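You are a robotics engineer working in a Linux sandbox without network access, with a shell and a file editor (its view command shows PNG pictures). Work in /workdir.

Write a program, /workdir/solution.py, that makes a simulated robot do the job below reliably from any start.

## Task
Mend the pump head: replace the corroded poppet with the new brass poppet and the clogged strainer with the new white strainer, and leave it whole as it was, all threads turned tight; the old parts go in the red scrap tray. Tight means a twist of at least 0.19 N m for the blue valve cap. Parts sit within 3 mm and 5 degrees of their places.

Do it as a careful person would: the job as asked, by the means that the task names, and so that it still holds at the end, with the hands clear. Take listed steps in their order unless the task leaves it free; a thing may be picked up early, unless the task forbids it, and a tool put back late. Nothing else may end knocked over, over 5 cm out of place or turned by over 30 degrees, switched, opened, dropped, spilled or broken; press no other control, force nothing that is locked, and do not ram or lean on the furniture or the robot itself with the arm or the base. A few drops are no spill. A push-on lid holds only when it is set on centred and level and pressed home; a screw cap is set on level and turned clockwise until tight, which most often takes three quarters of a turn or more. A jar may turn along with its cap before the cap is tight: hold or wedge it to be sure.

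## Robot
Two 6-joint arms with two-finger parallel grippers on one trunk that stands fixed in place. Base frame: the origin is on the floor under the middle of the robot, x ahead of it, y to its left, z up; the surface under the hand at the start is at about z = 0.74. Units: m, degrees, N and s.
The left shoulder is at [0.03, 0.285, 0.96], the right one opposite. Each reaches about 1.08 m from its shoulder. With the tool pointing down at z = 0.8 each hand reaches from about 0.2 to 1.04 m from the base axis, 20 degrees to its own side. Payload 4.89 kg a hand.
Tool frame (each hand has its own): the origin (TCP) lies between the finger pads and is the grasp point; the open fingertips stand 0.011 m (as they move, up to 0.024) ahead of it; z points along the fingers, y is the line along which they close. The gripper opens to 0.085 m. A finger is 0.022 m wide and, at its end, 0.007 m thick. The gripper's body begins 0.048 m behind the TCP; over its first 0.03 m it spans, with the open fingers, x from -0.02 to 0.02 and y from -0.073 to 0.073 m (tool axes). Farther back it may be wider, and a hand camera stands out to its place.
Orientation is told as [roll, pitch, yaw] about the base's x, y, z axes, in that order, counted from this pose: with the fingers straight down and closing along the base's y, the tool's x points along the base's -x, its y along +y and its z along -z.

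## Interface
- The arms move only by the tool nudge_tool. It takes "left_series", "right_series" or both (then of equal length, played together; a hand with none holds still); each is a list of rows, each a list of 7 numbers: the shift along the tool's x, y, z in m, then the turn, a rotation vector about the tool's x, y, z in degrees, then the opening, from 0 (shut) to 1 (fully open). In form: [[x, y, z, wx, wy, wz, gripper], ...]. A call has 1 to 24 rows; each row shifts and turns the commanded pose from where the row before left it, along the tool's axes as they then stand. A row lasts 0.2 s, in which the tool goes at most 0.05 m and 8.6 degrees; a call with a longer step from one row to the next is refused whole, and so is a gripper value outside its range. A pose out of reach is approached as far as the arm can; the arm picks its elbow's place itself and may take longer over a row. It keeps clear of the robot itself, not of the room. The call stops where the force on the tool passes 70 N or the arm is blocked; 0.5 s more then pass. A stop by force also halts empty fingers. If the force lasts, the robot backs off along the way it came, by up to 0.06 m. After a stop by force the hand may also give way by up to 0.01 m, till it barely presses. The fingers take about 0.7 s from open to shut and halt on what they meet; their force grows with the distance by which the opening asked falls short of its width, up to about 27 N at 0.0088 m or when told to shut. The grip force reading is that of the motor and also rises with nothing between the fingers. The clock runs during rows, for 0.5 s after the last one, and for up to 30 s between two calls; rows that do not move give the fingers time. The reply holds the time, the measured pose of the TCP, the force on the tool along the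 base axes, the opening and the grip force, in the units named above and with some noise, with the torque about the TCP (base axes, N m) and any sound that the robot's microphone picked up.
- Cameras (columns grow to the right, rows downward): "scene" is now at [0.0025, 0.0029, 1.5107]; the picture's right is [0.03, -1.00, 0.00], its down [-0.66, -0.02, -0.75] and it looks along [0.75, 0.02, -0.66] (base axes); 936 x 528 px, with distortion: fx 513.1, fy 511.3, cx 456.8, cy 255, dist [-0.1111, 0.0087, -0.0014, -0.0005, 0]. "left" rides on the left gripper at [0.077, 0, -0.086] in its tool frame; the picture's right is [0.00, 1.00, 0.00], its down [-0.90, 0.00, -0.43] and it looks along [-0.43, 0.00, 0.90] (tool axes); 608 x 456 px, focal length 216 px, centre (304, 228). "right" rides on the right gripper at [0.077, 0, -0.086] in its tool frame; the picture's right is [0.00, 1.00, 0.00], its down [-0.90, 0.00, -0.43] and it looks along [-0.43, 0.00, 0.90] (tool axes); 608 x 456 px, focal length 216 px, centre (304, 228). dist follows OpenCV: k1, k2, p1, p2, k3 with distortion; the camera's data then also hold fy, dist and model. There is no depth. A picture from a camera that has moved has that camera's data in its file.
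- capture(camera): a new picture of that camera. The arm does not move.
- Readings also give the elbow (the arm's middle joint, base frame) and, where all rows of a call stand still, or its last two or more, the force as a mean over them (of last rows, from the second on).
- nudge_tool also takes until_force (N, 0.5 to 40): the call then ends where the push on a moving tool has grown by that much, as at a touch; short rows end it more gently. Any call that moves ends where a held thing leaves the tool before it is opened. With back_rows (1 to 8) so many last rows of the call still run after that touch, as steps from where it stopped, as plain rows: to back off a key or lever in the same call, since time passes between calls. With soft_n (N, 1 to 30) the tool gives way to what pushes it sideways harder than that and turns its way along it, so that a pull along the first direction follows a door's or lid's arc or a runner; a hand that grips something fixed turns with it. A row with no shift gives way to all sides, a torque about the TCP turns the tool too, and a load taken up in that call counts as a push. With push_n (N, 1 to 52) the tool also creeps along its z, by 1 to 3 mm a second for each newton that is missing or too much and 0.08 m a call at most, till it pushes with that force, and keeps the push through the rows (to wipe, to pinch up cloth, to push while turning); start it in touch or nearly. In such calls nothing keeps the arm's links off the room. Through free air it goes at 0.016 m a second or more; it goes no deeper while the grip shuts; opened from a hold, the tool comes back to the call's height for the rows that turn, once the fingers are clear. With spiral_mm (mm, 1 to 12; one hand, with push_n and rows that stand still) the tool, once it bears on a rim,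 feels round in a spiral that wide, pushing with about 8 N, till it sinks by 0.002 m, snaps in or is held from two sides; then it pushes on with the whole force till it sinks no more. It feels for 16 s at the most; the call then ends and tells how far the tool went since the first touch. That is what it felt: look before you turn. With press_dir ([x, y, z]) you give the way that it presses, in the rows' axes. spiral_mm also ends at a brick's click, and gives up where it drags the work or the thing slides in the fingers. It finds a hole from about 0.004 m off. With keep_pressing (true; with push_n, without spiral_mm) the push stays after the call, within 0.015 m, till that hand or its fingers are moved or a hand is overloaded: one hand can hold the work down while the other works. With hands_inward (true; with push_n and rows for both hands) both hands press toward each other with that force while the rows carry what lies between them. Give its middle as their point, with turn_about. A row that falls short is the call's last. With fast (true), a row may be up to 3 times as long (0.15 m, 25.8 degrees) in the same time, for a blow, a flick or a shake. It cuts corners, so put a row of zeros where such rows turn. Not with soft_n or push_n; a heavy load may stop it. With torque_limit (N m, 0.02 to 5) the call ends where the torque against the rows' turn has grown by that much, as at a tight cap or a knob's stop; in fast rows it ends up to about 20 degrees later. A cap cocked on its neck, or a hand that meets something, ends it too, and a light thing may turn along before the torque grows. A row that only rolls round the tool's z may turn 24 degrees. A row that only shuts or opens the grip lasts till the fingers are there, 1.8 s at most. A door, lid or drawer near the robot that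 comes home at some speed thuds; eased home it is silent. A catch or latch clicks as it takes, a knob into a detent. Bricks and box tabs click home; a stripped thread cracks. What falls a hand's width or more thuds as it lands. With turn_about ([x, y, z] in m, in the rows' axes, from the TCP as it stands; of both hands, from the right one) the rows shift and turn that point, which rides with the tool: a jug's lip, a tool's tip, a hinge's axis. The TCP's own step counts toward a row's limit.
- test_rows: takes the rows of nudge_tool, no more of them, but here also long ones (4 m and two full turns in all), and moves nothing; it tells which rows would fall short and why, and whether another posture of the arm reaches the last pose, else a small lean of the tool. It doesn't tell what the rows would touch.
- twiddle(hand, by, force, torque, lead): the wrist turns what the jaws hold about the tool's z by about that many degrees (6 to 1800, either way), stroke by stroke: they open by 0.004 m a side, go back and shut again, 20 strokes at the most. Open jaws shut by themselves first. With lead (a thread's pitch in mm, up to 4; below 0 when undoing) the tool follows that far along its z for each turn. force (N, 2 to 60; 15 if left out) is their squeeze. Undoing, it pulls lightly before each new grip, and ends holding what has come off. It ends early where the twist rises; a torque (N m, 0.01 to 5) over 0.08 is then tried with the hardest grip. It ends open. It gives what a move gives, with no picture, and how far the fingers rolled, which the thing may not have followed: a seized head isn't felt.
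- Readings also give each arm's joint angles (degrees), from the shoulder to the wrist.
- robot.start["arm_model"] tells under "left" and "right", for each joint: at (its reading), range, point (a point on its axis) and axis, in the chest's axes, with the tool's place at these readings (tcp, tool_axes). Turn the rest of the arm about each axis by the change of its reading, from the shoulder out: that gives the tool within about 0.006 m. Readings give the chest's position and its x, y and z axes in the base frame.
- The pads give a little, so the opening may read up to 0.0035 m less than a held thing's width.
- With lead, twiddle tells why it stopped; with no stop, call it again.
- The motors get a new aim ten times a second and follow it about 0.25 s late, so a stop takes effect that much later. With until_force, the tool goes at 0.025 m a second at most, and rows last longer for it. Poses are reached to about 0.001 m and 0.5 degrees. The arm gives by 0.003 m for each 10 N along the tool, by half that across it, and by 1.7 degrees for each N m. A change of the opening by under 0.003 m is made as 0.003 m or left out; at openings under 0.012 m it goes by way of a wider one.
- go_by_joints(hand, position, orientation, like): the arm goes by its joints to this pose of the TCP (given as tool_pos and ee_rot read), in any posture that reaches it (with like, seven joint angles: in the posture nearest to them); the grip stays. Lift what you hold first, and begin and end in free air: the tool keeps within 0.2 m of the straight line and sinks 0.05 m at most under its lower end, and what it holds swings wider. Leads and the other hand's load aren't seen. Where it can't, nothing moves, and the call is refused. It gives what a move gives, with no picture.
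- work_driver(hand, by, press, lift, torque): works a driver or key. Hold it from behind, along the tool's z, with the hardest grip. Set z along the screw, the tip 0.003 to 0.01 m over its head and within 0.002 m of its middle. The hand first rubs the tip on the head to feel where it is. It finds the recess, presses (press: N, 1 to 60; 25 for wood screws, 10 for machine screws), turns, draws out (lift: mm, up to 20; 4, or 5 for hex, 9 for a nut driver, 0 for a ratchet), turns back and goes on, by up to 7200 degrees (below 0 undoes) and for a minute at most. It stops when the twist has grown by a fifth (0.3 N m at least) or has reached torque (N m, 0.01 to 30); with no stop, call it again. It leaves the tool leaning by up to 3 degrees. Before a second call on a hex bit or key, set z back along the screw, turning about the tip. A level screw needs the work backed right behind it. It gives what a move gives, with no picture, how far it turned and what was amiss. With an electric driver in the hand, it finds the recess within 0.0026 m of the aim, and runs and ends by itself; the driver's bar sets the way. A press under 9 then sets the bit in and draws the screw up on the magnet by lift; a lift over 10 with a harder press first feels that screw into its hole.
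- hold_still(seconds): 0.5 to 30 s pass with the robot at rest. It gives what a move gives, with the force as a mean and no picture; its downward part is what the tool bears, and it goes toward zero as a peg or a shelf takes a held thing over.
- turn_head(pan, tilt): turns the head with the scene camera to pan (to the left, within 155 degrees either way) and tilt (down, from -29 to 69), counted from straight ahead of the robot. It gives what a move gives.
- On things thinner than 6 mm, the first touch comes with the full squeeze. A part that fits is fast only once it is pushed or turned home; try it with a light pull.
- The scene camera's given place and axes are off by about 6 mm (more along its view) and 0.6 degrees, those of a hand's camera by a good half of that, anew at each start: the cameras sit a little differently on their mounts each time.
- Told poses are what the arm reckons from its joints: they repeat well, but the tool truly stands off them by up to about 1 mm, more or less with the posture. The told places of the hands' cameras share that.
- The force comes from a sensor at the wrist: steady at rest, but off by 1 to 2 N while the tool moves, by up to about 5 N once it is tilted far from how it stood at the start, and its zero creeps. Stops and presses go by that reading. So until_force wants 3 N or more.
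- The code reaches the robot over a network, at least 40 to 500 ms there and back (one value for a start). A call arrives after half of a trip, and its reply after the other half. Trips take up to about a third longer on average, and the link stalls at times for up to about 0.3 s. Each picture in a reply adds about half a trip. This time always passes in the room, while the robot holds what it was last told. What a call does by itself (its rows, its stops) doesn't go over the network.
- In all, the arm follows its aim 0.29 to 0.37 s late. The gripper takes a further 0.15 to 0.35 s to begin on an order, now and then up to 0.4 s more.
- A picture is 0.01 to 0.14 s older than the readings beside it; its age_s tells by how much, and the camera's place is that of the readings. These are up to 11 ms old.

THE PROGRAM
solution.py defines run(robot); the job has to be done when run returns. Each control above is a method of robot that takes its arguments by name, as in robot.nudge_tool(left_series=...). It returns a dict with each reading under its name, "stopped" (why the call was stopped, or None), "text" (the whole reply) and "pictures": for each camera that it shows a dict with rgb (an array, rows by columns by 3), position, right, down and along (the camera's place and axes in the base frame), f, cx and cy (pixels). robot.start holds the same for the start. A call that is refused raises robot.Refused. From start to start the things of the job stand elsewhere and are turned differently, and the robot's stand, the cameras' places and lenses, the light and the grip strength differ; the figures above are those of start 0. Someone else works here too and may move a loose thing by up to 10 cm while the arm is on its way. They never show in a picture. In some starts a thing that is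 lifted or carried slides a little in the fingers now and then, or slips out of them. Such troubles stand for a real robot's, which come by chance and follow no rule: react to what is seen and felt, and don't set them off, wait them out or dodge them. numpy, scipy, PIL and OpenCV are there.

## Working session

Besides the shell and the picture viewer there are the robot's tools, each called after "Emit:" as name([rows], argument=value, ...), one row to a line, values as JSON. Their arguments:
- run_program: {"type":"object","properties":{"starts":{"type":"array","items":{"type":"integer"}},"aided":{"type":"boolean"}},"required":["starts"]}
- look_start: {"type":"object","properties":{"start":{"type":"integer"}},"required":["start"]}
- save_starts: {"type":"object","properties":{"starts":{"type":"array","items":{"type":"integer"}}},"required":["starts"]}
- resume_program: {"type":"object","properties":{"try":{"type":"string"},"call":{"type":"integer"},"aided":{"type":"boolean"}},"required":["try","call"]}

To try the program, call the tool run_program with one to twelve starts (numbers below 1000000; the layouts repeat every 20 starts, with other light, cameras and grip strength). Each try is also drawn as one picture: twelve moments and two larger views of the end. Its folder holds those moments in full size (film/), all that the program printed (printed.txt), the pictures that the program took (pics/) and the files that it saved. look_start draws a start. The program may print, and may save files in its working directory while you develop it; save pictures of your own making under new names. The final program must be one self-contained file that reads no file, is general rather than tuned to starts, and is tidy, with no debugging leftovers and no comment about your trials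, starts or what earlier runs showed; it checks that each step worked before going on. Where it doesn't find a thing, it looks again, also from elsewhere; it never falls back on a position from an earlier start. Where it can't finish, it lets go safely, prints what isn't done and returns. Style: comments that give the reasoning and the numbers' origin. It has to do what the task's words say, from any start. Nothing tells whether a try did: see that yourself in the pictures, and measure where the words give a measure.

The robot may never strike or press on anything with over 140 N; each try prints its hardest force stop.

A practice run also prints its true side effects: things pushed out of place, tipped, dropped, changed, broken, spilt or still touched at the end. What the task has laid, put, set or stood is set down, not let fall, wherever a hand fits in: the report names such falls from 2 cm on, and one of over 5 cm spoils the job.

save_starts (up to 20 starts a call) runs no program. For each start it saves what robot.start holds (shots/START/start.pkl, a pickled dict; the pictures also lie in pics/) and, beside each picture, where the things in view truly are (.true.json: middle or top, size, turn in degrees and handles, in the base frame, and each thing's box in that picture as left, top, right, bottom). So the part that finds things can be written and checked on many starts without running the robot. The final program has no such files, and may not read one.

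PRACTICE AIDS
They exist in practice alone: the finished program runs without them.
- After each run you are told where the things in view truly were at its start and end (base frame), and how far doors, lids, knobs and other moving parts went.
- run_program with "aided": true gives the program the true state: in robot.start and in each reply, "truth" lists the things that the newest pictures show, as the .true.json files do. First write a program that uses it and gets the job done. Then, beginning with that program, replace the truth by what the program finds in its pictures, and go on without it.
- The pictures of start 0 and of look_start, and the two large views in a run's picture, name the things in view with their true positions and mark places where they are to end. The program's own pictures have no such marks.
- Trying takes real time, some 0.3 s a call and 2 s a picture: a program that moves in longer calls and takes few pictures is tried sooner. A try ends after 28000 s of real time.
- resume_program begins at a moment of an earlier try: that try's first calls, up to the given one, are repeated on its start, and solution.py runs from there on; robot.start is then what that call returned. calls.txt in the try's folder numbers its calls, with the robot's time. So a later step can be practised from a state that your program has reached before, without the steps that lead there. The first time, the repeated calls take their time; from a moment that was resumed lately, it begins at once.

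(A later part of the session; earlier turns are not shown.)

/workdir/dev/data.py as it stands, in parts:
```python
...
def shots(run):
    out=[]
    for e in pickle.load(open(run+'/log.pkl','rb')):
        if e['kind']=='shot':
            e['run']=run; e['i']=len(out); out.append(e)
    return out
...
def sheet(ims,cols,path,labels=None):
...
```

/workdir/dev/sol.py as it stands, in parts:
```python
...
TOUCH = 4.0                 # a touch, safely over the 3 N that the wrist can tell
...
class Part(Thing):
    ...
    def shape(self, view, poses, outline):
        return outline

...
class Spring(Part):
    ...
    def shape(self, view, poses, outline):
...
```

View /workdir/runs/014_start1/film.png

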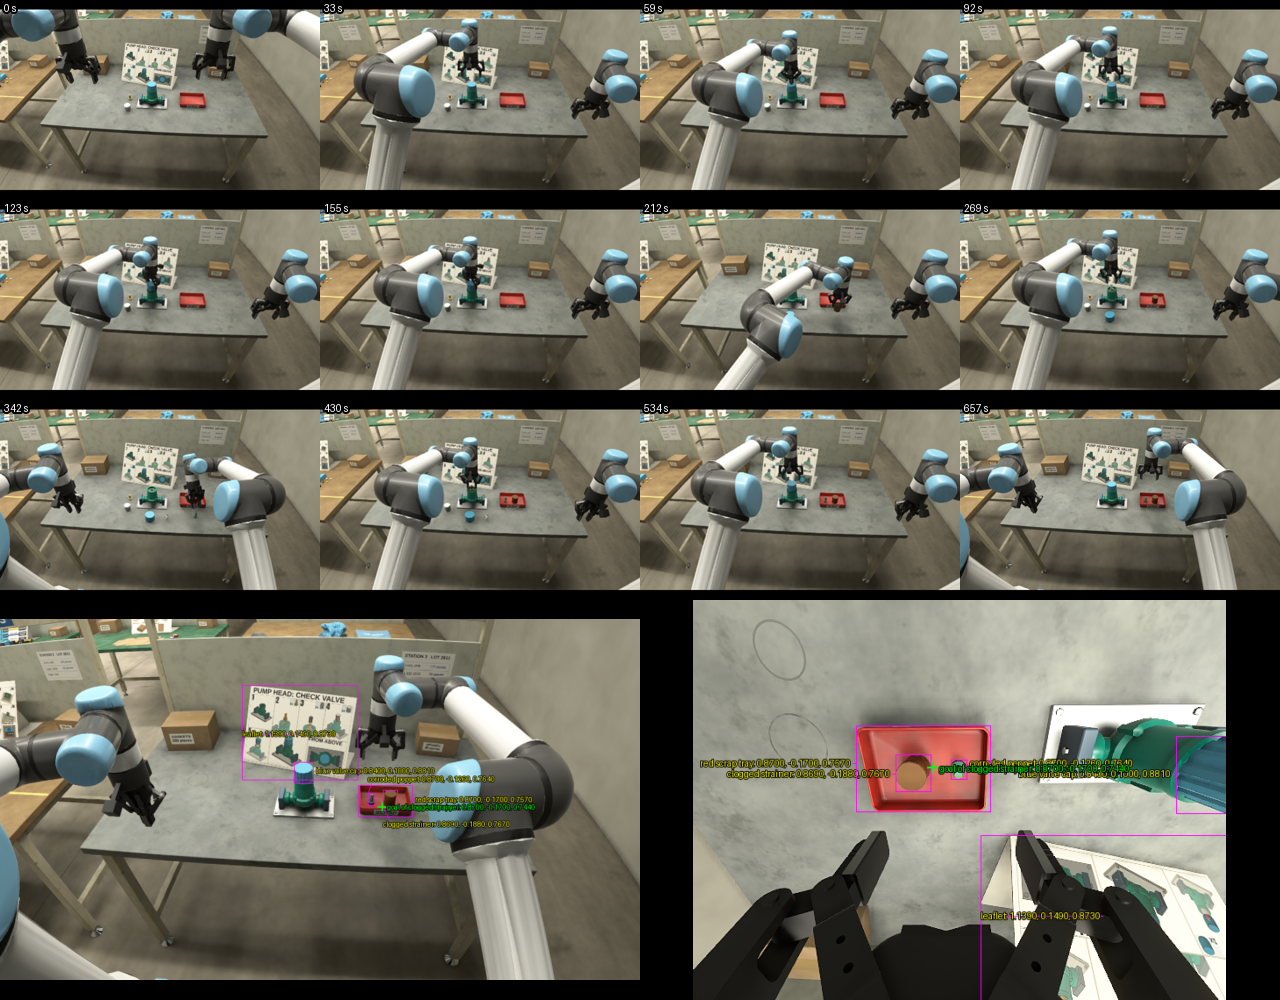

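```bash
cd /workdir/runs; cat > ../dev/lg.sh <<'E'
#!/bin/sh
# compact log view: lg.sh run from to
sed -n "${2:-1},${3:-9999}p" /workdir/runs/$1/log.txt | sed -e 's/\["stopped in row \([0-9]*\) ([a-z]* hand): the force on the tool changed.*/TOUCH r\1/' -e "s/{'until_force': \([0-9.]*\)}/uf\1/" -e 's/\[go<cross<travel</[T</' -e 's/\[picture<look</[/' | cut -c1-${W:-200}
E
chmod +x ../dev/lg.sh; ../dev/lg.sh 014_start1 151 | grep -v "settle\|grip<\|<park" | cut -c1-190 | tail -150
```

```text
133 0.0 SHOT#24 left [set_down<carry]
     find scrap tray 0.17 [ 0.8718 -0.1125  0.74   -3.3192  0.    ]  cpu 0.2
     find spring 0.83 [ 0.7095 -0.0013  0.74    0.      0.    ] err [ 0.5 -2.3] tilt 0 cpu 0.4
134 307.4 l x5 [0.7289, -0.1796, 0.809] [0.0, 0.1, 0.1] F[-0.6, 0.1, -0.1] Tz -0.02 op 0.0121 uf4.0 [go<set_down<carry] 
135 310.6 l x15 [0.7292, -0.1797, 0.7803] [0.0, 0.1, 0.1] F[-0.3, 0.0, 0.3] Tz -0.02 op 0.0121 uf4.0 [go<rise<feel_down<set_down<carry] TOUCH r13
137 313.9 l x5 [0.7288, -0.1798, 0.8309] [0.0, 0.1, 0.1] F[-0.6, -0.4, -0.3] Tz -0.02 op 0.036  [go<release<set_down<carry] 
138 0.0 SHOT#25 left [set_down<carry]
     find corroded poppet 0.81 [ 0.7297 -0.18    0.74    0.      0.    ] err [ 0.7 -0. ] tilt 0 cpu 0.6
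141 326.4 r x16 [0.7287, -0.1783, 0.8403] [0.1, 0.1, 0.1] F[0.3, 1.0, -0.5] Tz 0.0 op 0.036  [T<take_from_bench<carry] 
142 0.0 SHOT#26 right [still_there<take_from_bench<carry]
     find corroded poppet 0.77 [ 0.7292 -0.1799  0.74    0.      0.    ] err [0.2 0.1] tilt 0 cpu 0.7
143 328.6 r x2 [0.7277, -0.1783, 0.8258] [0.1, 0.0, 0.1] F[0.1, 0.7, -0.3] Tz 0.01 op 0.036  [go<take_from_bench<carry] 
146 333.8 r x7 [0.7288, -0.1799, 0.78] [0.1, 0.0, 0.1] F[-0.1, 0.9, -0.2] Tz 0.01 op 0.036 uf6 [go<take_from_bench<carry] 
147 0.0 SHOT#27 right [still_there<take_from_bench<carry]
     find corroded poppet 0.64 [  0.7395  -0.1799   0.74     0.     100.    ] err [10.5  0.1] tilt 0 cpu 0.8
148 336.9 r x6 [0.7286, -0.18, 0.8398] [0.1, 0.0, 0.1] F[0.5, 0.3, -0.5] Tz -0.01 op 0.036  [go<rise<take_from_bench<carry] 
149 342.4 r x23 [0.7528, -0.1751, 0.8275] [0.0, -25.9, -149.9] F[-0.6, 1.2, -2.4] Tz 0.11 op 0.036  [T<take_from_bench<carry] 
150 0.0 SHOT#28 right [still_there<take_from_bench<carry]
     find corroded poppet 0.82 [ 0.7285 -0.1794  0.74    0.      0.    ] err [-0.5  0.6] tilt 0 cpu 0.8
151 349.2 r x23 [0.7286, -0.179, 0.8392] [0.0, 0.1, 0.0] F[0.3, 0.9, -0.4] Tz 0.0 op 0.036  [T<take_from_bench<carry] 
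152 0.0 SHOT#29 right [still_there<take_from_bench<carry]
     find corroded poppet 0.79 [ 0.7292 -0.1803  0.74    0.      0.    ] err [ 0.2 -0.3] tilt 0 cpu 0.9
153 351.6 r x2 [0.7287, -0.1799, 0.8247] [0.0, 0.1, -0.1] F[-0.3, 1.3, -0.6] Tz 0.01 op 0.036  [go<take_from_bench<carry] 
154 354.4 r x7 [0.7292, -0.18, 0.7798] [0.0, 0.1, -0.1] F[0.3, 1.0, -0.2] Tz 0.01 op 0.036 uf6 [go<take_from_bench<carry] 
155 0.0 SHOT#30 right [still_there<take_from_bench<carry]
     find corroded poppet 0.65 [  0.74    -0.1801   0.74    -0.1987 100.    ] err [11.  -0.1] tilt 0 cpu 0.9
156 357.7 r x6 [0.7292, -0.1798, 0.8397] [0.0, 0.0, -0.1] F[0.0, 1.4, -0.8] Tz 0.0 op 0.036  [go<rise<take_from_bench<carry] 
157 363.3 r x24 [0.753, -0.18, 0.8281] [-0.3, -23.9, 165.3] F[-0.5, 1.0, -1.1] Tz 0.09 op 0.036  [T<take_from_bench<carry] 
158 364.7 r x3 [0.755, -0.1797, 0.827] [-0.1, -26.2, 179.3] F[-1.0, 1.5, -1.3] Tz 0.13 op 0.036  [T<take_from_bench<carry] 
159 0.0 SHOT#31 right [still_there<take_from_bench<carry]
     find corroded poppet 0.89 [ 0.7286 -0.1791  0.74    0.      0.    ] err [-0.4  0.9] tilt 0 cpu 0.8
160 371.8 r x24 [0.7306, -0.179, 0.8382] [0.0, -2.0, 13.7] F[0.5, 1.2, -0.2] Tz -0.01 op 0.036  [T<take_from_bench<carry] 
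161 373.2 r x3 [0.7283, -0.1794, 0.8398] [0.2, 0.0, 0.1] F[0.2, 0.8, -0.7] Tz 0.0 op 0.036  [T<take_from_bench<carry] 
162 0.0 SHOT#32 right [still_there<take_from_bench<carry]
     find corroded poppet 0.80 [ 0.7295 -0.1801  0.74    0.      0.    ] err [ 0.5 -0.1] tilt 0 cpu 0.8
163 375.5 r x2 [0.7292, -0.1804, 0.8244] [0.2, 0.0, 0.2] F[0.6, 1.2, 0.2] Tz 0.01 op 0.036  [go<take_from_bench<carry] 
165 379.4 r x7 [0.7298, -0.1799, 0.7801] [0.2, 0.0, 0.2] F[-0.1, 1.2, -0.2] Tz 0.01 op 0.036 uf6 [go<take_from_bench<carry] 
166 0.0 SHOT#33 right [still_there<take_from_bench<carry]
     find corroded poppet 0.72 [ 0.7293 -0.1796  0.74    0.      0.    ] err [0.3 0.4] tilt 0 cpu 0.7
168 383.6 r x4 [0.7292, -0.1801, 0.82] [0.2, 0.0, 0.2] F[0.1, 0.6, -1.2] Tz -0.02 op 0.0121  [go<rise<take_from_bench<carry] 
169 387.3 r x14 [0.8689, -0.1263, 0.8447] [0.0, 0.1, -89.5] F[-0.3, 0.6, -1.1] Tz -0.01 op 0.0121  [T<set_down<carry] 
170 0.0 SHOT#34 right [set_down<carry]
     find scrap tray 0.54 [ 0.8683 -0.1639  0.74   -0.912   0.    ]  cpu 0.2
171 390.1 r x5 [0.8691, -0.1263, 0.8126] [0.0, 0.1, -89.5] F[0.2, 1.1, -1.0] Tz 0.01 op 0.0121 uf4.0 [go<set_down<carry] 
172 393.2 r x15 [0.8696, -0.1259, 0.7846] [0.0, 0.1, -89.5] F[0.2, 1.6, 0.8] Tz 0.01 op 0.0121 uf4.0 [go<rise<feel_down<set_down<carry] TOUCH r12
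174 396.6 r x5 [0.8696, -0.1262, 0.8349] [0.1, 0.1, -89.5] F[-0.3, 1.2, -0.8] Tz -0.01 op 0.036  [go<release<set_down<carry] 
175 0.0 SHOT#35 right [set_down<carry]
     find corroded poppet 0.76 [ 0.869  -0.1277  0.74    0.      0.    ] err [-1.  -1.7] tilt 0 cpu 0.8
Done: scrap the corroded poppet.
177 407.8 l x19 [0.8737, 0.259, 0.8391] [0.1, 0.3, 30.1] F[-0.7, -0.5, 0.1] Tz 0.0 op 0.036  [T<take_from_bench<carry] 
178 0.0 SHOT#36 left [still_there<take_from_bench<carry]
     find brass poppet 0.82 [0.8735 0.2587 0.74   0.     0.    ] err [ 0.5 -0.3] tilt 0 cpu 0.7
179 410.0 l x2 [0.873, 0.2593, 0.8245] [0.1, 0.3, 30.1] F[0.0, -0.6, -0.3] Tz 0.0 op 0.0356  [go<take_from_bench<carry] 
182 415.2 l x7 [0.8731, 0.2591, 0.7794] [0.1, 0.3, 30.1] F[-0.2, -0.5, 0.3] Tz 0.0 op 0.0356 uf6 [go<take_from_bench<carry] 
183 0.0 SHOT#37 left [still_there<take_from_bench<carry]
     find brass poppet 0.81 [0.8731 0.2584 0.74   0.     0.    ] err [ 0.1 -0.6] tilt 0 cpu 0.8
185 419.6 l x4 [0.8739, 0.2594, 0.819] [0.1, 0.3, 30.1] F[-0.2, -0.7, -0.8] Tz 0.0 op 0.0115  [go<rise<take_from_bench<carry] 
186 422.8 l x12 [0.8395, 0.1008, 0.9246] [0.0, 0.2, 0.3] F[-0.4, -0.7, -0.8] Tz 0.0 op 0.0115  [T<insert<carry] 
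189 428.8 l x16 [0.8401, 0.0998, 0.8916] [0.0, 0.1, 0.3] F[0.2, -0.3, 0.5] Tz -0.01 op 0.0115 uf4.0 [go<rise<feel_down<insert<carry] TOUCH r15
191 432.1 l x5 [0.8397, 0.1007, 0.941] [0.0, 0.1, 0.3] F[-0.1, -0.7, -0.4] Tz -0.01 op 0.0356  [go<release<insert<carry] 
192 433.3 l x2 [0.8399, 0.1006, 0.9318] [0.1, 0.2, -0.2] F[-0.6, -1.0, -0.5] Tz -0.01 op 0.0356  [T<feel_top<seated] 
194 437.0 l x10 [0.8399, 0.1005, 0.9155] [0.0, 0.2, -0.2] F[-0.5, -0.6, 0.9] Tz -0.01 op 0.0 uf4.0 [go<rise<feel_down<feel_top<seated] TOUCH r8
195 438.4 l x3 [0.8396, 0.1005, 0.9319] [0.0, 0.1, -0.2] F[-0.1, -0.5, -0.2] Tz -0.04 op 0.0  [go<rise<feel_top<seated<carry] 
Done: fit the brass poppet.
196 442.4 l x11 [0.7093, -0.0016, 0.8304] [0.2, -0.3, -0.2] F[0.0, -0.7, -0.2] Tz 0.0 op 0.0436  [T<take_from_bench<carry] 
197 0.0 SHOT#38 left [still_there<take_from_bench<carry]
     find spring 0.85 [0.7087 0.0013 0.74   0.     0.    ] err [-0.3  0.3] tilt 0 cpu 0.6
198 444.5 l x2 [0.7086, 0.0016, 0.8156] [0.1, -0.3, -0.2] F[-0.5, -0.6, 0.4] Tz 0.0 op 0.0436  [go<take_from_bench<carry] 
199 447.3 l x7 [0.7087, 0.0017, 0.7705] [0.1, -0.3, -0.2] F[-0.3, -0.7, 0.7] Tz -0.01 op 0.0436 uf6 [go<take_from_bench<carry] 
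200 0.0 SHOT#39 left [still_there<take_from_bench<carry]
     find spring 0.96 [0.7044 0.0011 0.74   0.     0.    ] err [-4.6  0.1] tilt 0 cpu 0.6
202 451.4 l x4 [0.7091, 0.0016, 0.8107] [0.1, -0.3, -0.2] F[0.1, -0.4, -0.3] Tz 0.01 op 0.0184  [go<rise<take_from_bench<carry] 
203 454.6 l x12 [0.8396, 0.1008, 0.9458] [0.1, -0.3, -0.2] F[-0.7, -1.1, -0.1] Tz 0.0 op 0.0184  [T<insert<carry] 
204 459.3 l x22 [0.8395, 0.1006, 0.8924] [0.1, -0.3, -0.2] F[-0.3, -0.4, 0.9] Tz -0.01 op 0.0184 uf4.0 [go<rise<feel_down<insert<carry] TOUCH r20
206 462.5 l x5 [0.84, 0.1003, 0.9429] [0.1, -0.3, -0.2] F[-0.6, -0.6, 0.1] Tz 0.0 op 0.0428  [go<release<insert<carry] 
207 463.7 l x2 [0.8402, 0.1004, 0.9343] [0.1, 0.2, 0.3] F[-0.1, -0.5, 0.3] Tz 0.01 op 0.0428  [T<feel_top<seated] 
209 468.2 l x10 [0.8401, 0.1004, 0.9176] [0.1, 0.2, 0.3] F[-0.1, -0.5, 1.2] Tz 0.0 op 0.0 uf4.0 [go<rise<feel_down<feel_top<seated] TOUCH r8
210 469.6 l x3 [0.84, 0.1001, 0.9337] [0.1, 0.2, 0.3] F[-0.4, -0.9, -0.3] Tz -0.02 op 0.0  [go<rise<feel_top<seated<carry] 
Done: refit the spring.
211 472.7 l x10 [0.7664, 0.2513, 0.84] [-0.3, -0.1, -0.2] F[0.0, -0.7, -0.1] Tz -0.01 op 0.0641  [T<take_from_bench<carry] 
212 0.0 SHOT#40 left [still_there<take_from_bench<carry]
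     find white strainer 1.32 [0.7658 0.2538 0.74   0.     0.    ] err [-0.2 -0.2] tilt 0 cpu 0.5
213 474.8 l x2 [0.7667, 0.2529, 0.8242] [-0.3, -0.1, -0.2] F[-0.3, -0.2, -0.2] Tz 0.01 op 0.0641  [go<take_from_bench<carry] 
215 478.8 l x7 [0.7658, 0.2537, 0.7802] [-0.3, -0.1, -0.2] F[-0.2, -0.3, 0.1] Tz 0.02 op 0.0641 uf6 [go<take_from_bench<carry] 
216 0.0 SHOT#41 left [still_there<take_from_bench<carry]
     find white strainer 0.96 [0.7651 0.2531 0.74   0.     0.    ] err [-0.9 -0.9] tilt 0 cpu 0.5
218 483.5 l x4 [0.7661, 0.2538, 0.8196] [-0.3, -0.1, -0.2] F[-0.6, -0.6, -0.5] Tz -0.01 op 0.0392  [go<rise<take_from_bench<carry] 
219 487.0 l x13 [0.839, 0.1004, 0.9585] [-0.3, -0.1, -0.2] F[-0.2, -0.5, 0.1] Tz 0.0 op 0.0392  [T<insert<carry] 
221 493.8 l x24 [0.8398, 0.1004, 0.8924] [-0.3, -0.1, -0.2] F[-0.5, -0.6, 1.3] Tz -0.01 op 0.0392 uf4.0 [go<rise<feel_down<insert<carry] TOUCH r24
223 497.0 l x5 [0.8399, 0.1003, 0.9423] [-0.3, -0.1, -0.2] F[-0.5, -0.5, -0.3] Tz 0.01 op 0.0644  [go<release<insert<carry] 
224 498.2 l x2 [0.8398, 0.1, 0.9387] [0.1, 0.0, 0.2] F[0.0, -0.3, 0.4] Tz -0.02 op 0.0644  [T<feel_top<seated] 
226 502.4 l x10 [0.8399, 0.0999, 0.9228] [0.1, 0.0, 0.2] F[-0.7, -0.7, 1.4] Tz -0.02 op 0.0 uf4.0 [go<rise<feel_down<feel_top<seated] TOUCH r8
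227 503.8 l x3 [0.8396, 0.1002, 0.9386] [0.1, -0.1, 0.2] F[-0.3, -0.8, -0.4] Tz -0.03 op 0.0  [go<rise<feel_top<seated<carry] 
Done: fit the white strainer.
228 507.0 l x10 [0.6912, 0.1008, 0.8357] [0.0, -0.2, 0.2] F[0.3, -1.0, -0.3] Tz -0.02 op 0.0821  [T<take_from_bench<carry] 
229 0.0 SHOT#42 left [still_there<take_from_bench<carry]
     find valve cap 1.02 [0.6909 0.1008 0.74   0.     0.    ] err [ 0.9 -0.2] tilt 0 cpu 0.5
230 509.1 l x2 [0.691, 0.1018, 0.8204] [0.0, -0.1, 0.2] F[-0.4, -0.8, 0.2] Tz 0.0 op 0.0821  [go<take_from_bench<carry<close_pump] 
234 515.4 l x7 [0.6909, 0.1009, 0.776] [0.0, -0.1, 0.2] F[-0.5, -0.9, -0.2] Tz 0.02 op 0.0821 uf6 [go<take_from_bench<carry<close_pump] 
235 0.0 SHOT#43 left [still_there<take_from_bench<carry]
     find valve cap 1.07 [0.689  0.1004 0.74   0.     0.    ] err [-1.  -0.6] tilt 0 cpu 0.5
237 520.1 l x4 [0.6911, 0.1005, 0.8162] [0.0, -0.1, -0.3] F[-0.3, -0.9, -1.0] Tz -0.02 op 0.0572  [go<rise<take_from_bench<carry<close_pump] 
238 523.5 l x13 [0.8401, 0.0996, 0.9587] [0.0, -0.1, -0.3] F[0.1, -0.7, -0.9] Tz 0.0 op 0.0572  [T<insert<carry] 
241 531.2 l x24 [0.8404, 0.1, 0.8985] [0.0, -0.2, -0.3] F[-0.5, -0.9, 0.4] Tz 0.0 op 0.0572 uf4.0 [go<rise<feel_down<insert<carry] TOUCH r23
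243 534.4 l x5 [0.8401, 0.101, 0.9481] [0.0, -0.2, -0.3] F[0.5, -0.6, -0.7] Tz -0.02 op 0.0815  [go<release<insert<carry<close_pump] 
244 535.5 l x2 [0.8401, 0.101, 0.9508] [0.0, 0.3, 0.2] F[0.1, -0.3, -0.4] Tz -0.01 op 0.0815  [T<feel_top<seated] 
248 542.2 l x10 [0.8405, 0.1, 0.9348] [0.0, 0.3, 0.2] F[-0.6, -0.4, 0.4] Tz -0.01 op 0.0 uf4.0 [go<rise<feel_down<feel_top<seated] TOUCH r8
249 543.6 l x3 [0.84, 0.0998, 0.9503] [0.0, 0.3, 0.2] F[-0.1, -0.1, -0.7] Tz 0.0 op 0.0  [go<rise<feel_top<seated<carry] 
250 545.4 l x2 [0.8397, 0.1006, 0.9492] [0.0, -0.2, 0.2] F[-0.1, -0.2, -0.4] Tz 0.0 op 0.0815  [T<over_pump<screw] 
251 548.5 l x8 [0.8397, 0.1007, 0.8944] [0.0, -0.1, 0.2] F[0.2, -0.8, 0.2] Tz 0.02 op 0.0815 uf6 [go<rise<over_pump<screw<close_pump] 
252 550.9 l x8 [0.8398, 0.1004, 0.8944] [-0.1, 0.0, 150.1] F[0.2, -0.5, -0.1] Tz -0.01 op 0.0815  [roll_to<stroke<screw<close_pump] 
254 561.1 l x24 [0.8398, 0.0996, 0.8931] [-0.1, 0.0, -128.5] F[-0.1, -0.1, 2.7] Tz 0.05 op 0.058 {'torque_limit': 0.12} [roll_to<stroke<screw<close_pump] 
255 562.3 l x2 [0.8398, 0.0996, 0.8931] [0.0, 0.0, -140.3] F[-0.1, -0.4, 2.9] Tz 0.04 op 0.058 {'torque_limit': 0.12} [roll_to<stroke<screw<close_pump] 
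257 567.6 l x15 [0.8396, 0.0999, 0.8927] [0.1, 0.1, 150.1] F[-0.1, -0.8, 0.0] Tz -0.01 op 0.0821  [roll_to<stroke<screw<close_pump] 
260 578.6 l x24 [0.8399, 0.1, 0.8931] [0.0, 0.0, -128.8] F[0.4, -0.5, 2.7] Tz 0.01 op 0.058 {'torque_limit': 0.12} [roll_to<stroke<screw<close_pump] 
261 579.8 l x2 [0.8399, 0.1, 0.893] [0.0, 0.0, -140.3] F[0.1, 0.0, 3.2] Tz 0.02 op 0.058 {'torque_limit': 0.12} [roll_to<stroke<screw<close_pump] 
263 585.1 l x15 [0.8395, 0.1003, 0.8916] [0.0, 0.0, 150.0] F[-0.5, -0.6, 0.0] Tz -0.01 op 0.0821  [roll_to<stroke<screw<close_pump] 
266 595.7 l x24 [0.8398, 0.0999, 0.8937] [-0.1, -0.1, -128.6] F[1.5, -1.2, 2.3] Tz 0.05 op 0.058 {'torque_limit': 0.12} [roll_to<stroke<screw<close_pump] 
267 596.9 l x2 [0.8397, 0.0999, 0.8936] [-0.1, 0.0, -140.1] F[0.1, -0.5, 2.2] Tz 0.03 op 0.058 {'torque_limit': 0.12} [roll_to<stroke<screw<close_pump] 
269 602.2 l x15 [0.8399, 0.0998, 0.8925] [0.0, 0.0, 149.8] F[-0.1, -0.4, -0.4] Tz 0.0 op 0.0821  [roll_to<stroke<screw<close_pump] 
272 610.8 l x24 [0.8401, 0.1001, 0.8939] [-0.2, -0.1, -42.7] F[0.2, -0.3, 0.6] Tz -0.19 op 0.0576 {'torque_limit': 0.12} [roll_to<stroke<screw<close_pump] ['stopped in row 19 (left hand): th
274 614.1 l x5 [0.8399, 0.1, 0.8936] [-0.1, -0.1, 30.6] F[-0.3, -0.4, -0.6] Tz 0.0 op 0.0821  [roll_to<screw<close_pump] 
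277 618.7 l x2 [0.8397, 0.1002, 0.8944] [-0.1, -0.1, 29.3] F[-0.4, -0.3, -0.7] Tz 0.19 op 0.058  [roll_to<screw<close_pump] 
278 619.9 l x2 [0.8397, 0.1002, 0.8944] [-0.1, -0.1, 28.2] F[-0.1, -0.1, -0.4] Tz 0.22 op 0.058  [roll_to<screw<close_pump] 
279 621.1 l x2 [0.8397, 0.1002, 0.8944] [-0.2, -0.1, 26.4] F[0.0, -0.5, -0.1] Tz 0.21 op 0.058  [roll_to<screw<close_pump] 
280 622.2 l x2 [0.8397, 0.1002, 0.8944] [-0.2, -0.1, 25.1] F[0.0, -0.4, -0.4] Tz 0.26 op 0.058  [roll_to<screw<close_pump] 
281 623.4 l x2 [0.8397, 0.1002, 0.8943] [-0.2, -0.1, 23.5] F[0.1, -0.3, -0.8] Tz 0.3 op 0.058  [roll_to<screw<close_pump] 
282 624.6 l x2 [0.8397, 0.1002, 0.8943] [-0.2, -0.1, 21.9] F[0.0, -0.2, -0.5] Tz 0.31 op 0.058  [roll_to<screw<close_pump] 
283 625.8 l x2 [0.8397, 0.1002, 0.8943] [-0.2, 0.0, 20.4] F[0.1, -0.6, -0.2] Tz 0.31 op 0.058  [roll_to<screw<close_pump] 
284 627.0 l x2 [0.8397, 0.1002, 0.8943] [-0.2, 0.0, 19.0] F[-0.2, -0.8, 0.2] Tz 0.34 op 0.058  [roll_to<screw<close_pump] 
286 629.9 l x4 [0.8399, 0.1001, 0.9344] [-0.2, 0.0, 18.5] F[-0.5, -0.1, 0.1] Tz 0.0 op 0.0824  [go<rise<screw<close_pump] 
287 631.5 l x4 [0.84, 0.1, 0.9445] [-0.2, -0.1, 0.5] F[0.0, -0.5, -0.2] Tz -0.01 op 0.0824  [T<feel_top<screw] 
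289 636.0 l x10 [0.8397, 0.0999, 0.9288] [-0.2, 0.0, 0.5] F[-0.4, -0.2, 1.2] Tz 0.0 op 0.0 uf4.0 [go<rise<feel_down<feel_top<screw] TOUCH r8
290 637.5 l x3 [0.8396, 0.0994, 0.9445] [-0.2, -0.1, 0.5] F[-0.2, -0.5, -0.1] Tz 0.0 op 0.0  [go<rise<feel_top<screw<close_pump] 
Done: screw the cap tight.
292 647.3 r x20 [0.8684, -0.1647, 0.9375] [-0.3, 0.4, -0.2] F[0.4, 0.7, 0.2] Tz 0.0 op 0.0851  [T<view_over<views] 
293 0.0 SHOT#44 right [view_over<views<search]
     find scrap tray 0.84 [ 0.8684 -0.1734  0.74    0.0288  0.    ]  cpu 0.3
294 649.3 r x3 [0.8862, -0.1883, 0.9375] [-0.2, 0.4, -0.2] F[-0.1, 0.8, -0.7] Tz 0.01 op 0.0851  [T<view_over<views] 
295 0.0 SHOT#45 right [view_over<views<search]
     find clogged strainer 0.60 [  0.877   -0.1908   0.74   103.7645  90.    ] err [ 8.  -2.8] tilt 0 cpu 1.0
296 651.8 r x2 [0.8683, -0.1738, 0.9378] [-0.2, 0.4, -0.2] F[0.6, 0.5, 0.2] Tz 0.0 op 0.0851  [T<view_over<views] 
297 0.0 SHOT#46 right [view_over<views<search]
     find scrap tray 0.80 [ 0.8681 -0.172   0.74    0.912   0.    ]  cpu 0.3
298 653.9 r x3 [0.869, -0.1282, 0.9378] [-0.3, 0.4, -0.2] F[0.1, 0.5, -0.2] Tz 0.01 op 0.0851  [T<view_over<views] 
299 0.0 SHOT#47 right [view_over<views<search]
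     find corroded poppet 0.69 [ 0.8719 -0.1262  0.74    0.      0.    ] err [ 1.9 -0.2] tilt 0 cpu 2.3
Done: see that the old parts are in the tray.
The hands could not be drawn back: 1.1188235294117646 is not a number from 0 to 1.
calls 299 cpu 52
```

```bash
cd /workdir/runs; for s in 0 4 11; do echo == $s; grep "find \|Stop" 014_start$s/log.txt | cut -c1-150; done
```

```text
== 0
     find valve cap 0.97 [ 0.8247 -0.0022  0.856   0.      0.    ] err [-15.3  -2.2] tilt 0 cpu 0.6
     find leaflet 1.16 [ 1.1901  0.0597  0.74   10.6163  0.    ]  cpu 0.6
     find scrap tray 1.14 [ 0.8563 -0.2651  0.74   -0.0622  0.    ]  cpu 0.8
     find brass poppet 0.68 [0.7318 0.0033 0.74   0.     0.    ] err [-10.2  -2.7] tilt 0 cpu 6.0
     find white strainer 0.98 [0.849  0.2073 0.74   0.     0.    ] err [-15.   -7.7] tilt 0 cpu 3.3
     find valve cap 1.02 [0.8407 0.0004 0.856  0.     0.    ] err [0.7 0.4] tilt 0 cpu 0.2
     find valve cap 0.95 [0.8396 0.0005 0.856  0.     0.    ] err [-0.4  0.5] tilt 0 cpu 0.1
     find valve cap 0.96 [0.8401 0.0008 0.856  0.     0.    ] err [0.1 0.8] tilt 0 cpu 0.1
     find valve cap 0.93 [ 0.8403 -0.0005  0.856   0.      0.    ] err [ 0.3 -0.5] tilt 0 cpu 0.1
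     find scrap tray 0.85 [ 0.8697 -0.2719  0.74    0.3053  0.    ]  cpu 0.4
     find brass poppet 0.89 [0.7437 0.0072 0.74   0.     0.    ] err [1.7 1.2] tilt 0 cpu 4.3
     find white strainer 1.26 [0.8633 0.2159 0.74   0.     0.    ] err [-0.7  0.9] tilt 0 cpu 1.7
Done: find the pump and the parts.
     find brass poppet 0.86 [0.7425 0.0071 0.74   0.     0.    ] err [0.5 1.1] tilt 0 cpu 0.6
     find valve cap 0.96 [ 0.6893 -0.0799  0.74    0.      0.    ] err [0.3 1.1] tilt 0 cpu 0.4
     find scrap tray 0.55 [ 0.8699 -0.2708  0.74    0.4311  0.    ]  cpu 0.2
     find clogged strainer 0.59 [  0.8883  -0.2525   0.74   -87.9891  90.    ] err [19.3  3.5] tilt 0 cpu 0.4
     find valve cap 1.04 [ 0.6908 -0.0796  0.74    0.      0.    ] err [1.8 1.4] tilt 0 cpu 0.4
     find brass poppet 0.89 [0.7437 0.0068 0.74   0.     0.    ] err [1.7 0.8] tilt 0 cpu 0.5
     find spring 0.96 [0.7099 0.0809 0.74   0.     0.    ] err [-0.1  0.9] tilt 0 cpu 0.6
     find scrap tray 0.55 [ 0.8693 -0.2723  0.74    0.3502  0.    ]  cpu 0.2
     find corroded poppet 0.72 [ 0.8688 -0.3181  0.74    0.      0.    ] err [ 0.8 -2.1] tilt 0 cpu 0.9
     find brass poppet 0.90 [0.7435 0.0069 0.74   0.     0.    ] err [1.5 0.9] tilt 0 cpu 0.8
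     find brass poppet 0.30 [  0.7703   0.0075   0.74    78.2925 100.    ] err [28.3  1.5] tilt 0 cpu 0.6
     find brass poppet 0.40 [ 0.8694 -0.3184  0.74    0.      0.    ] err [ 127.4 -324.4] tilt 0 cpu 3.3
     find brass poppet 0.38 [  0.9395   0.0589   0.74   -60.4925 100.    ] err [197.5  52.9] tilt 0 cpu 3.1
     find brass poppet 0.31 [  0.9385  -0.0583   0.74    56.5408 100.    ] err [196.5 -64.3] tilt 0 cpu 3.2
     find brass poppet 0.35 [  0.869   -0.3202   0.74   -18.368  100.    ] err [ 127.  -326.2] tilt 0 cpu 5.9
     find brass poppet 0.23 [  1.0763   0.1644   0.74    50.     100.    ] err [334.3 158.4] tilt 0 cpu 2.1
     find brass poppet 0.23 [  1.0702   0.2009   0.74    64.6333 100.    ] err [328.2 194.9] tilt 0 cpu 2.6
     find brass poppet 0.30 [   0.876   -0.125    0.74  -196.72   100.   ] err [ 134. -131.] tilt 0 cpu 2.6
     find brass poppet 0.32 [  0.9797  -0.1491   0.74   -36.2    100.    ] err [ 237.7 -155.1] tilt 0 cpu 3.2
     find brass poppet 0.31 [   0.8813    0.117     0.74   -152.0208  100.    ] err [139.3 111. ] tilt 0 cpu 2.3
     find brass poppet 0.38 [   0.7544    0.0262    0.74   -121.368   100.    ] err [12.4 20.2] tilt 0 cpu 3.3
     find brass poppet 0.50 [ 0.87   -0.3135  0.74    0.      0.    ] err [ 128.  -319.5] tilt 0 cpu 2.0
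Stopped: no hand can get at the brass poppet.  Not done: fit the brass poppet; refit the spring; fit the white strainer; screw the cap tight; see that
== 4
     find valve cap 0.94 [ 0.8502 -0.0452  0.856   0.      0.    ] err [10.2  4.8] tilt 0 cpu 0.6
     find leaflet 0.95 [  1.2213  -0.1595   0.74   -15.3837   0.    ]  cpu 0.7
     find scrap tray 1.10 [ 0.88   -0.3096  0.74   -0.3675  0.    ]  cpu 0.8
     find brass poppet 0.53 [0.8605 0.0877 0.74   0.     0.    ] err [11.5  5.7] tilt 0 cpu 6.3
     find white strainer 1.02 [0.9378 0.0873 0.74   0.     0.    ] err [9.8 5.3] tilt 0 cpu 3.2
     find valve cap 1.10 [ 0.8401 -0.0515  0.856   0.      0.    ] err [ 0.1 -1.5] tilt 0 cpu 0.2
     find valve cap 0.91 [ 0.8404 -0.0511  0.856   0.      0.    ] err [ 0.4 -1.1] tilt 0 cpu 0.2
     find valve cap 0.92 [ 0.84   -0.0517  0.856   0.      0.    ] err [-0.  -1.7] tilt 0 cpu 0.2
     find valve cap 0.95 [ 0.8402 -0.052   0.856   0.      0.    ] err [ 0.2 -2. ] tilt 0 cpu 0.2
     find scrap tray 0.87 [ 0.8686 -0.3239  0.74   -0.2528  0.    ]  cpu 0.4
     find brass poppet 0.95 [0.8483 0.0812 0.74   0.     0.    ] err [-0.7 -0.8] tilt 0 cpu 3.2
     find white strainer 1.11 [0.9266 0.0812 0.74   0.     0.    ] err [-1.4 -0.8] tilt 0 cpu 1.7
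Done: find the pump and the parts.
     find valve cap 1.01 [ 0.6904 -0.0508  0.74    0.      0.    ] err [-0.6 -0.8] tilt 0 cpu 0.5
     find scrap tray 0.44 [ 0.8696 -0.3227  0.74   -0.0461  0.    ]  cpu 0.2
     find clogged strainer 0.58 [ 0.8872 -0.3369  0.74   90.0173 90.    ] err [18.2  1.1] tilt 0 cpu 0.4
     find valve cap 1.06 [ 0.6905 -0.0518  0.74    0.      0.    ] err [-0.5 -1.8] tilt 0 cpu 0.4
     find spring 0.93 [ 0.7091 -0.1509  0.74    0.      0.    ] err [-0.9 -0.9] tilt 0 cpu 0.5
     find scrap tray 0.53 [ 0.8688 -0.3183  0.74    0.2459  0.    ]  cpu 0.2
     find corroded poppet 0.57 [ 0.8685 -0.2745  0.74    0.      0.    ] err [-0.5  2.5] tilt 0 cpu 0.6
     find brass poppet 0.80 [0.8488 0.0818 0.74   0.     0.    ] err [-0.2 -0.2] tilt 0 cpu 0.7
     find brass poppet 0.71 [0.8489 0.082  0.74   0.     0.    ] err [-0.1 -0. ] tilt 0 cpu 0.8
     find valve cap 0.52 [ 0.6915 -0.0493  0.74    0.      0.    ] err [0.5 0.7] tilt 0 cpu 0.4
     find white strainer 0.82 [0.926  0.1267 0.74   0.     0.    ] err [-2.  44.7] tilt 0 cpu 0.5
     find valve cap 0.54 [   0.6991   -0.0343    0.74   -172.1888   90.    ] err [ 8.1 15.7] tilt 0 cpu 0.4
     find white strainer 0.69 [0.9528 0.1243 0.74   0.     0.    ] err [24.8 42.3] tilt 0 cpu 0.5
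     find valve cap 0.54 [   0.6991   -0.0343    0.74   -172.1888   90.    ] err [ 8.1 15.7] tilt 0 cpu 0.3
     find white strainer 0.69 [0.9528 0.1249 0.74   0.     0.    ] err [24.8 42.9] tilt 0 cpu 0.4
     find brass poppet 0.88 [0.771  0.1282 0.74   0.     0.    ] err [ 0.  -0.8] tilt 0 cpu 0.7
     find brass poppet 0.80 [0.7722 0.1278 0.74   0.     0.    ] err [ 1.2 -1.2] tilt 0 cpu 0.7
     find brass poppet 0.76 [0.772  0.1277 0.74   0.     0.    ] err [ 1.  -1.3] tilt 0 cpu 0.7
     find spring 0.90 [ 0.7096 -0.1508  0.74    0.      0.    ] err [-0.4 -0.8] tilt 0 cpu 0.6
     find spring 1.00 [ 0.7003 -0.2098  0.74    0.      0.    ] err [-2.7  1.2] tilt 0 cpu 0.6
     find spring 0.91 [ 0.7036 -0.21    0.74   -0.2653 90.    ] err [0.6 1. ] tilt 0 cpu 0.6
     find spring 0.89 [ 0.7018 -0.2116  0.74    0.      0.    ] err [-1.2 -0.6] tilt 0 cpu 0.4
     find spring 0.94 [ 0.7019 -0.2112  0.74    0.      0.    ] err [-1.1 -0.2] tilt 0 cpu 0.6
     find spring 0.97 [ 0.6984 -0.2114  0.74    0.      0.    ] err [-4.6 -0.4] tilt 0 cpu 0.5
     find white strainer 1.18 [0.9274 0.0818 0.74   0.     0.    ] err [-0.6 -0.2] tilt 0 cpu 0.4
     find white strainer 1.20 [0.9275 0.0813 0.74   0.     0.    ] err [-0.5 -0.7] tilt 0 cpu 0.3
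     find white strainer 0.55 [0.922  0.0826 0.74   0.     0.    ] err [-6.   0.6] tilt 0 cpu 0.4
     find white strainer 0.70 [1.0593 0.2457 0.74   0.     0.    ] err [131.3 163.7] tilt 0 cpu 1.5
     find white strainer 0.72 [0.8045 0.3122 0.74   0.     0.    ] err [-123.5  230.2] tilt 0 cpu 1.6
     find white strainer 0.73 [ 1.0783 -0.0172  0.74    0.      0.    ] err [150.3 -99.2] tilt 0 cpu 2.5
     find white strainer 0.87 [   0.9508    0.089     0.74   -174.5488   90.    ] err [22.8  7. ] tilt 0 cpu 3.6
     find white strainer 0.51 [  0.9044   0.0874   0.74   -84.7667  90.    ] err [-23.6   5.4] tilt 0 cpu 0.4
     find white strainer 0.71 [1.0617 0.259  0.74   0.     0.    ] err [133.7 177. ] tilt 0 cpu 1.6
     find white strainer 0.71 [0.8083 0.3295 0.74   0.     0.    ] err [-119.7  247.5] tilt 0 cpu 1.7
     find white strainer 0.72 [ 1.0804 -0.0025  0.74    0.      0.    ] err [152.4 -84.5] tilt 0 cpu 2.5
     find white strainer 0.79 [ 0.9957  0.0939  0.74    6.08   90.    ] err [67.7 11.9] tilt 0 cpu 3.4
     find white strainer 0.74 [   1.1142    0.0514    0.74   -103.7325   90.    ] err [186.2 -30.6] tilt 0 cpu 0.5
     find white strainer 0.77 [   1.0453   -0.0925    0.74   -129.928    90.    ] err [ 117.3 -174.5] tilt 0 cpu 1.1
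Stopped: no hand can get at the white strainer.  Not done: fit the white strainer; screw the cap tight; see that the old parts are in the tray.
== 11
     find valve cap 0.85 [0.8532 0.0013 0.856  0.     0.    ] err [13.2  1.3] tilt 0 cpu 0.6
     find leaflet 1.05 [ 1.1264  0.0167  0.74   -3.7097  0.    ]  cpu 0.5
     find scrap tray 1.10 [ 0.8806 -0.2635  0.74   -0.8498  0.    ]  cpu 0.8
     find brass poppet 0.48 [0.827  0.1574 0.74   0.     0.    ] err [17.   5.4] tilt 0 cpu 5.9
     find white strainer 1.13 [0.7576 0.232  0.74   0.     0.    ] err [15.6  6. ] tilt 0 cpu 3.3
     find valve cap 0.84 [0.8406 0.0009 0.856  0.     0.    ] err [0.6 0.9] tilt 0 cpu 0.2
     find valve cap 1.02 [0.8405 0.0002 0.856  0.     0.    ] err [0.5 0.2] tilt 0 cpu 0.1
     find valve cap 0.89 [ 0.8402 -0.0001  0.856   0.      0.    ] err [ 0.2 -0.1] tilt 0 cpu 0.1
     find valve cap 0.76 [ 0.8402 -0.0008  0.856   0.      0.    ] err [ 0.2 -0.8] tilt 0 cpu 0.1
     find scrap tray 0.95 [ 0.8691 -0.2717  0.74    0.0726  0.    ]  cpu 0.4
     find brass poppet 0.83 [0.8118 0.1522 0.74   0.     0.    ] err [1.8 0.2] tilt 0 cpu 3.5
     find white strainer 1.22 [0.7435 0.2261 0.74   0.     0.    ] err [1.5 0.1] tilt 0 cpu 2.2
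Done: find the pump and the parts.
     find brass poppet 0.21 [  0.9041   0.2196   0.74   124.8445 100.    ] err [94.1 67.6] tilt 0 cpu 0.8
     find valve cap 0.93 [0.6906 0.0007 0.74   0.     0.    ] err [0.6 0.7] tilt 0 cpu 0.4
     find scrap tray 0.56 [ 0.8698 -0.2708  0.74    0.1318  0.    ]  cpu 0.2
     find clogged strainer 0.62 [ 0.885  -0.2865  0.74   73.648  90.    ] err [16.  -0.5] tilt 0 cpu 0.4
     find valve cap 0.86 [ 0.6917 -0.0003  0.74    0.      0.    ] err [ 1.7 -0.3] tilt 0 cpu 0.4
     find spring 0.89 [ 0.7105 -0.0995  0.74    0.      0.    ] err [-0.5  0.5] tilt 0 cpu 0.6
     find scrap tray 0.65 [ 0.8694 -0.2696  0.74   -0.3283  0.    ]  cpu 0.2
     find corroded poppet 0.79 [ 0.8701 -0.2283  0.74    0.      0.    ] err [ 0.1 -2.3] tilt 0 cpu 1.0
     find brass poppet 0.82 [0.8105 0.1514 0.74   0.     0.    ] err [ 0.5 -0.6] tilt 0 cpu 0.8
     find brass poppet 0.71 [0.8103 0.1521 0.74   0.     0.    ] err [0.3 0.1] tilt 0 cpu 0.7
     find valve cap 1.02 [0.6911 0.0006 0.74   0.     0.    ] err [1.1 0.6] tilt 0 cpu 0.4
     find spring 1.02 [ 0.7107 -0.0976  0.74    0.      0.    ] err [-0.3  2.4] tilt 0 cpu 0.4
     find white strainer 1.20 [0.7412 0.2241 0.74   0.     0.    ] err [-0.8 -1.9] tilt 0 cpu 0.3
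     find brass poppet 0.79 [0.7102 0.0997 0.74   0.     0.    ] err [ 1.2 -0.3] tilt 0 cpu 0.7
     find brass poppet 0.80 [0.7096 0.1004 0.74   0.     0.    ] err [0.6 0.4] tilt 0 cpu 0.8
     find brass poppet 0.26 [  0.7253   0.1034   0.74    49.0445 100.    ] err [16.3  3.4] tilt 0 cpu 0.9
     find brass poppet 0.33 [  0.9943  -0.0643   0.74   -30.6912 100.    ] err [ 285.3 -164.3] tilt 0 cpu 4.0
     find brass poppet 0.26 [ 0.9367 -0.0156  0.74    0.      0.    ] err [ 227.7 -115.6] tilt 0 cpu 2.9
     find brass poppet 0.37 [   0.5963   -0.5756    0.74   -105.8467  100.    ] err [-112.7 -675.6] tilt 0 cpu 3.7
     find brass poppet 0.41 [  0.7292   0.0916   0.74   -82.4752 100.    ] err [20.2 -8.4] tilt 0 cpu 5.1
     find brass poppet 0.20 [  0.595   -0.0322   0.74   140.4502 100.    ] err [-114.  -132.2] tilt 0 cpu 0.8
     find brass poppet 0.35 [ 0.8754 -0.2325  0.74    0.      0.    ] err [ 166.4 -332.5] tilt 0 cpu 3.3
     find brass poppet 0.25 [   0.5944    0.3034    0.74   -152.      100.    ] err [-114.6  203.4] tilt 0 cpu 3.1
     find brass poppet 0.37 [  0.6203  -0.5889   0.74   -86.5334 100.    ] err [ -88.7 -688.9] tilt 0 cpu 3.3
     find brass poppet 0.36 [  0.7257   0.1196   0.74    97.1024 100.    ] err [16.7 19.6] tilt 0 cpu 5.1
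     find brass poppet 0.24 [   1.0203   -0.0204    0.74   -157.3533  100.    ] err [ 311.3 -120.4] tilt 0 cpu 1.9
     find brass poppet 0.36 [   0.7259    0.0705    0.74   -104.3088  100.    ] err [ 16.9 -29.5] tilt 0 cpu 2.8
     find brass poppet 0.31 [  0.8705  -0.1258   0.74    18.8813 100.    ] err [ 161.5 -225.8] tilt 0 cpu 3.0
     find brass poppet 0.25 [ 0.8771 -0.2352  0.74    0.      0.    ] err [ 168.1 -335.2] tilt 0 cpu 4.2
     find brass poppet 0.28 [   0.8801    0.1214    0.74   -174.352   100.    ] err [171.1  21.4] tilt 0 cpu 3.2
     find brass poppet 0.34 [   0.714     0.1184    0.74   -105.4224  100.    ] err [ 5.  18.4] tilt 0 cpu 4.2
     find brass poppet 0.52 [ 0.8707 -0.2215  0.74    0.      0.    ] err [ 161.7 -321.5] tilt 0 cpu 2.5
Stopped: no hand can get at the brass poppet.  Not done: fit the brass poppet; refit the spring; fit the white strainer; screw the cap tight; see that
```

```bash
cd /workdir/dev; cat > pk.py <<'E'
# pk.py out cols run:i,i,i run:i ...
import sys; from data import *
ims=[];lab=[]
for a in sys.argv[3:]:
    r,ii=a.split(':'); S=shots('/workdir/runs/'+r)
    for i in ii.split(','):
        im=rgb(S[int(i)]); 
        if im.shape[1]>608: im=cv2.resize(im,(608,343),interpolation=cv2.INTER_AREA)
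        ims.append(im); lab.append(f'{r} #{i}')
sheet(ims,int(sys.argv[2]),sys.argv[1],lab)
E
for s in 0 4 11; do grep -B1 "find brass poppet 0.30 \[  0.77\|find white strainer 0.55\|find brass poppet 0.26 \[  0.72\|find clogged strainer 0.[56]\|find white strainer 0.82" ../runs/014_start$s/log.txt | grep SHOT; done
```

```text
94 0.0 SHOT#17 right [picture<look<set_down<carry]
124 0.0 SHOT#23 right [picture<look<still_there<take_from_bench<carry]
92 0.0 SHOT#17 right [picture<look<set_down<carry]
203 0.0 SHOT#38 left [picture<look<still_there<take_from_bench<carry]
95 0.0 SHOT#17 right [picture<look<set_down<carry]
144 0.0 SHOT#27 right [picture<look<still_there<take_from_bench<carry]
```

```bash
cd /workdir/dev; python pk.py /tmp/a.png 3 014_start0:17,22,23 014_start4:37,38 014_start11:27
```

```text
(no output)
```

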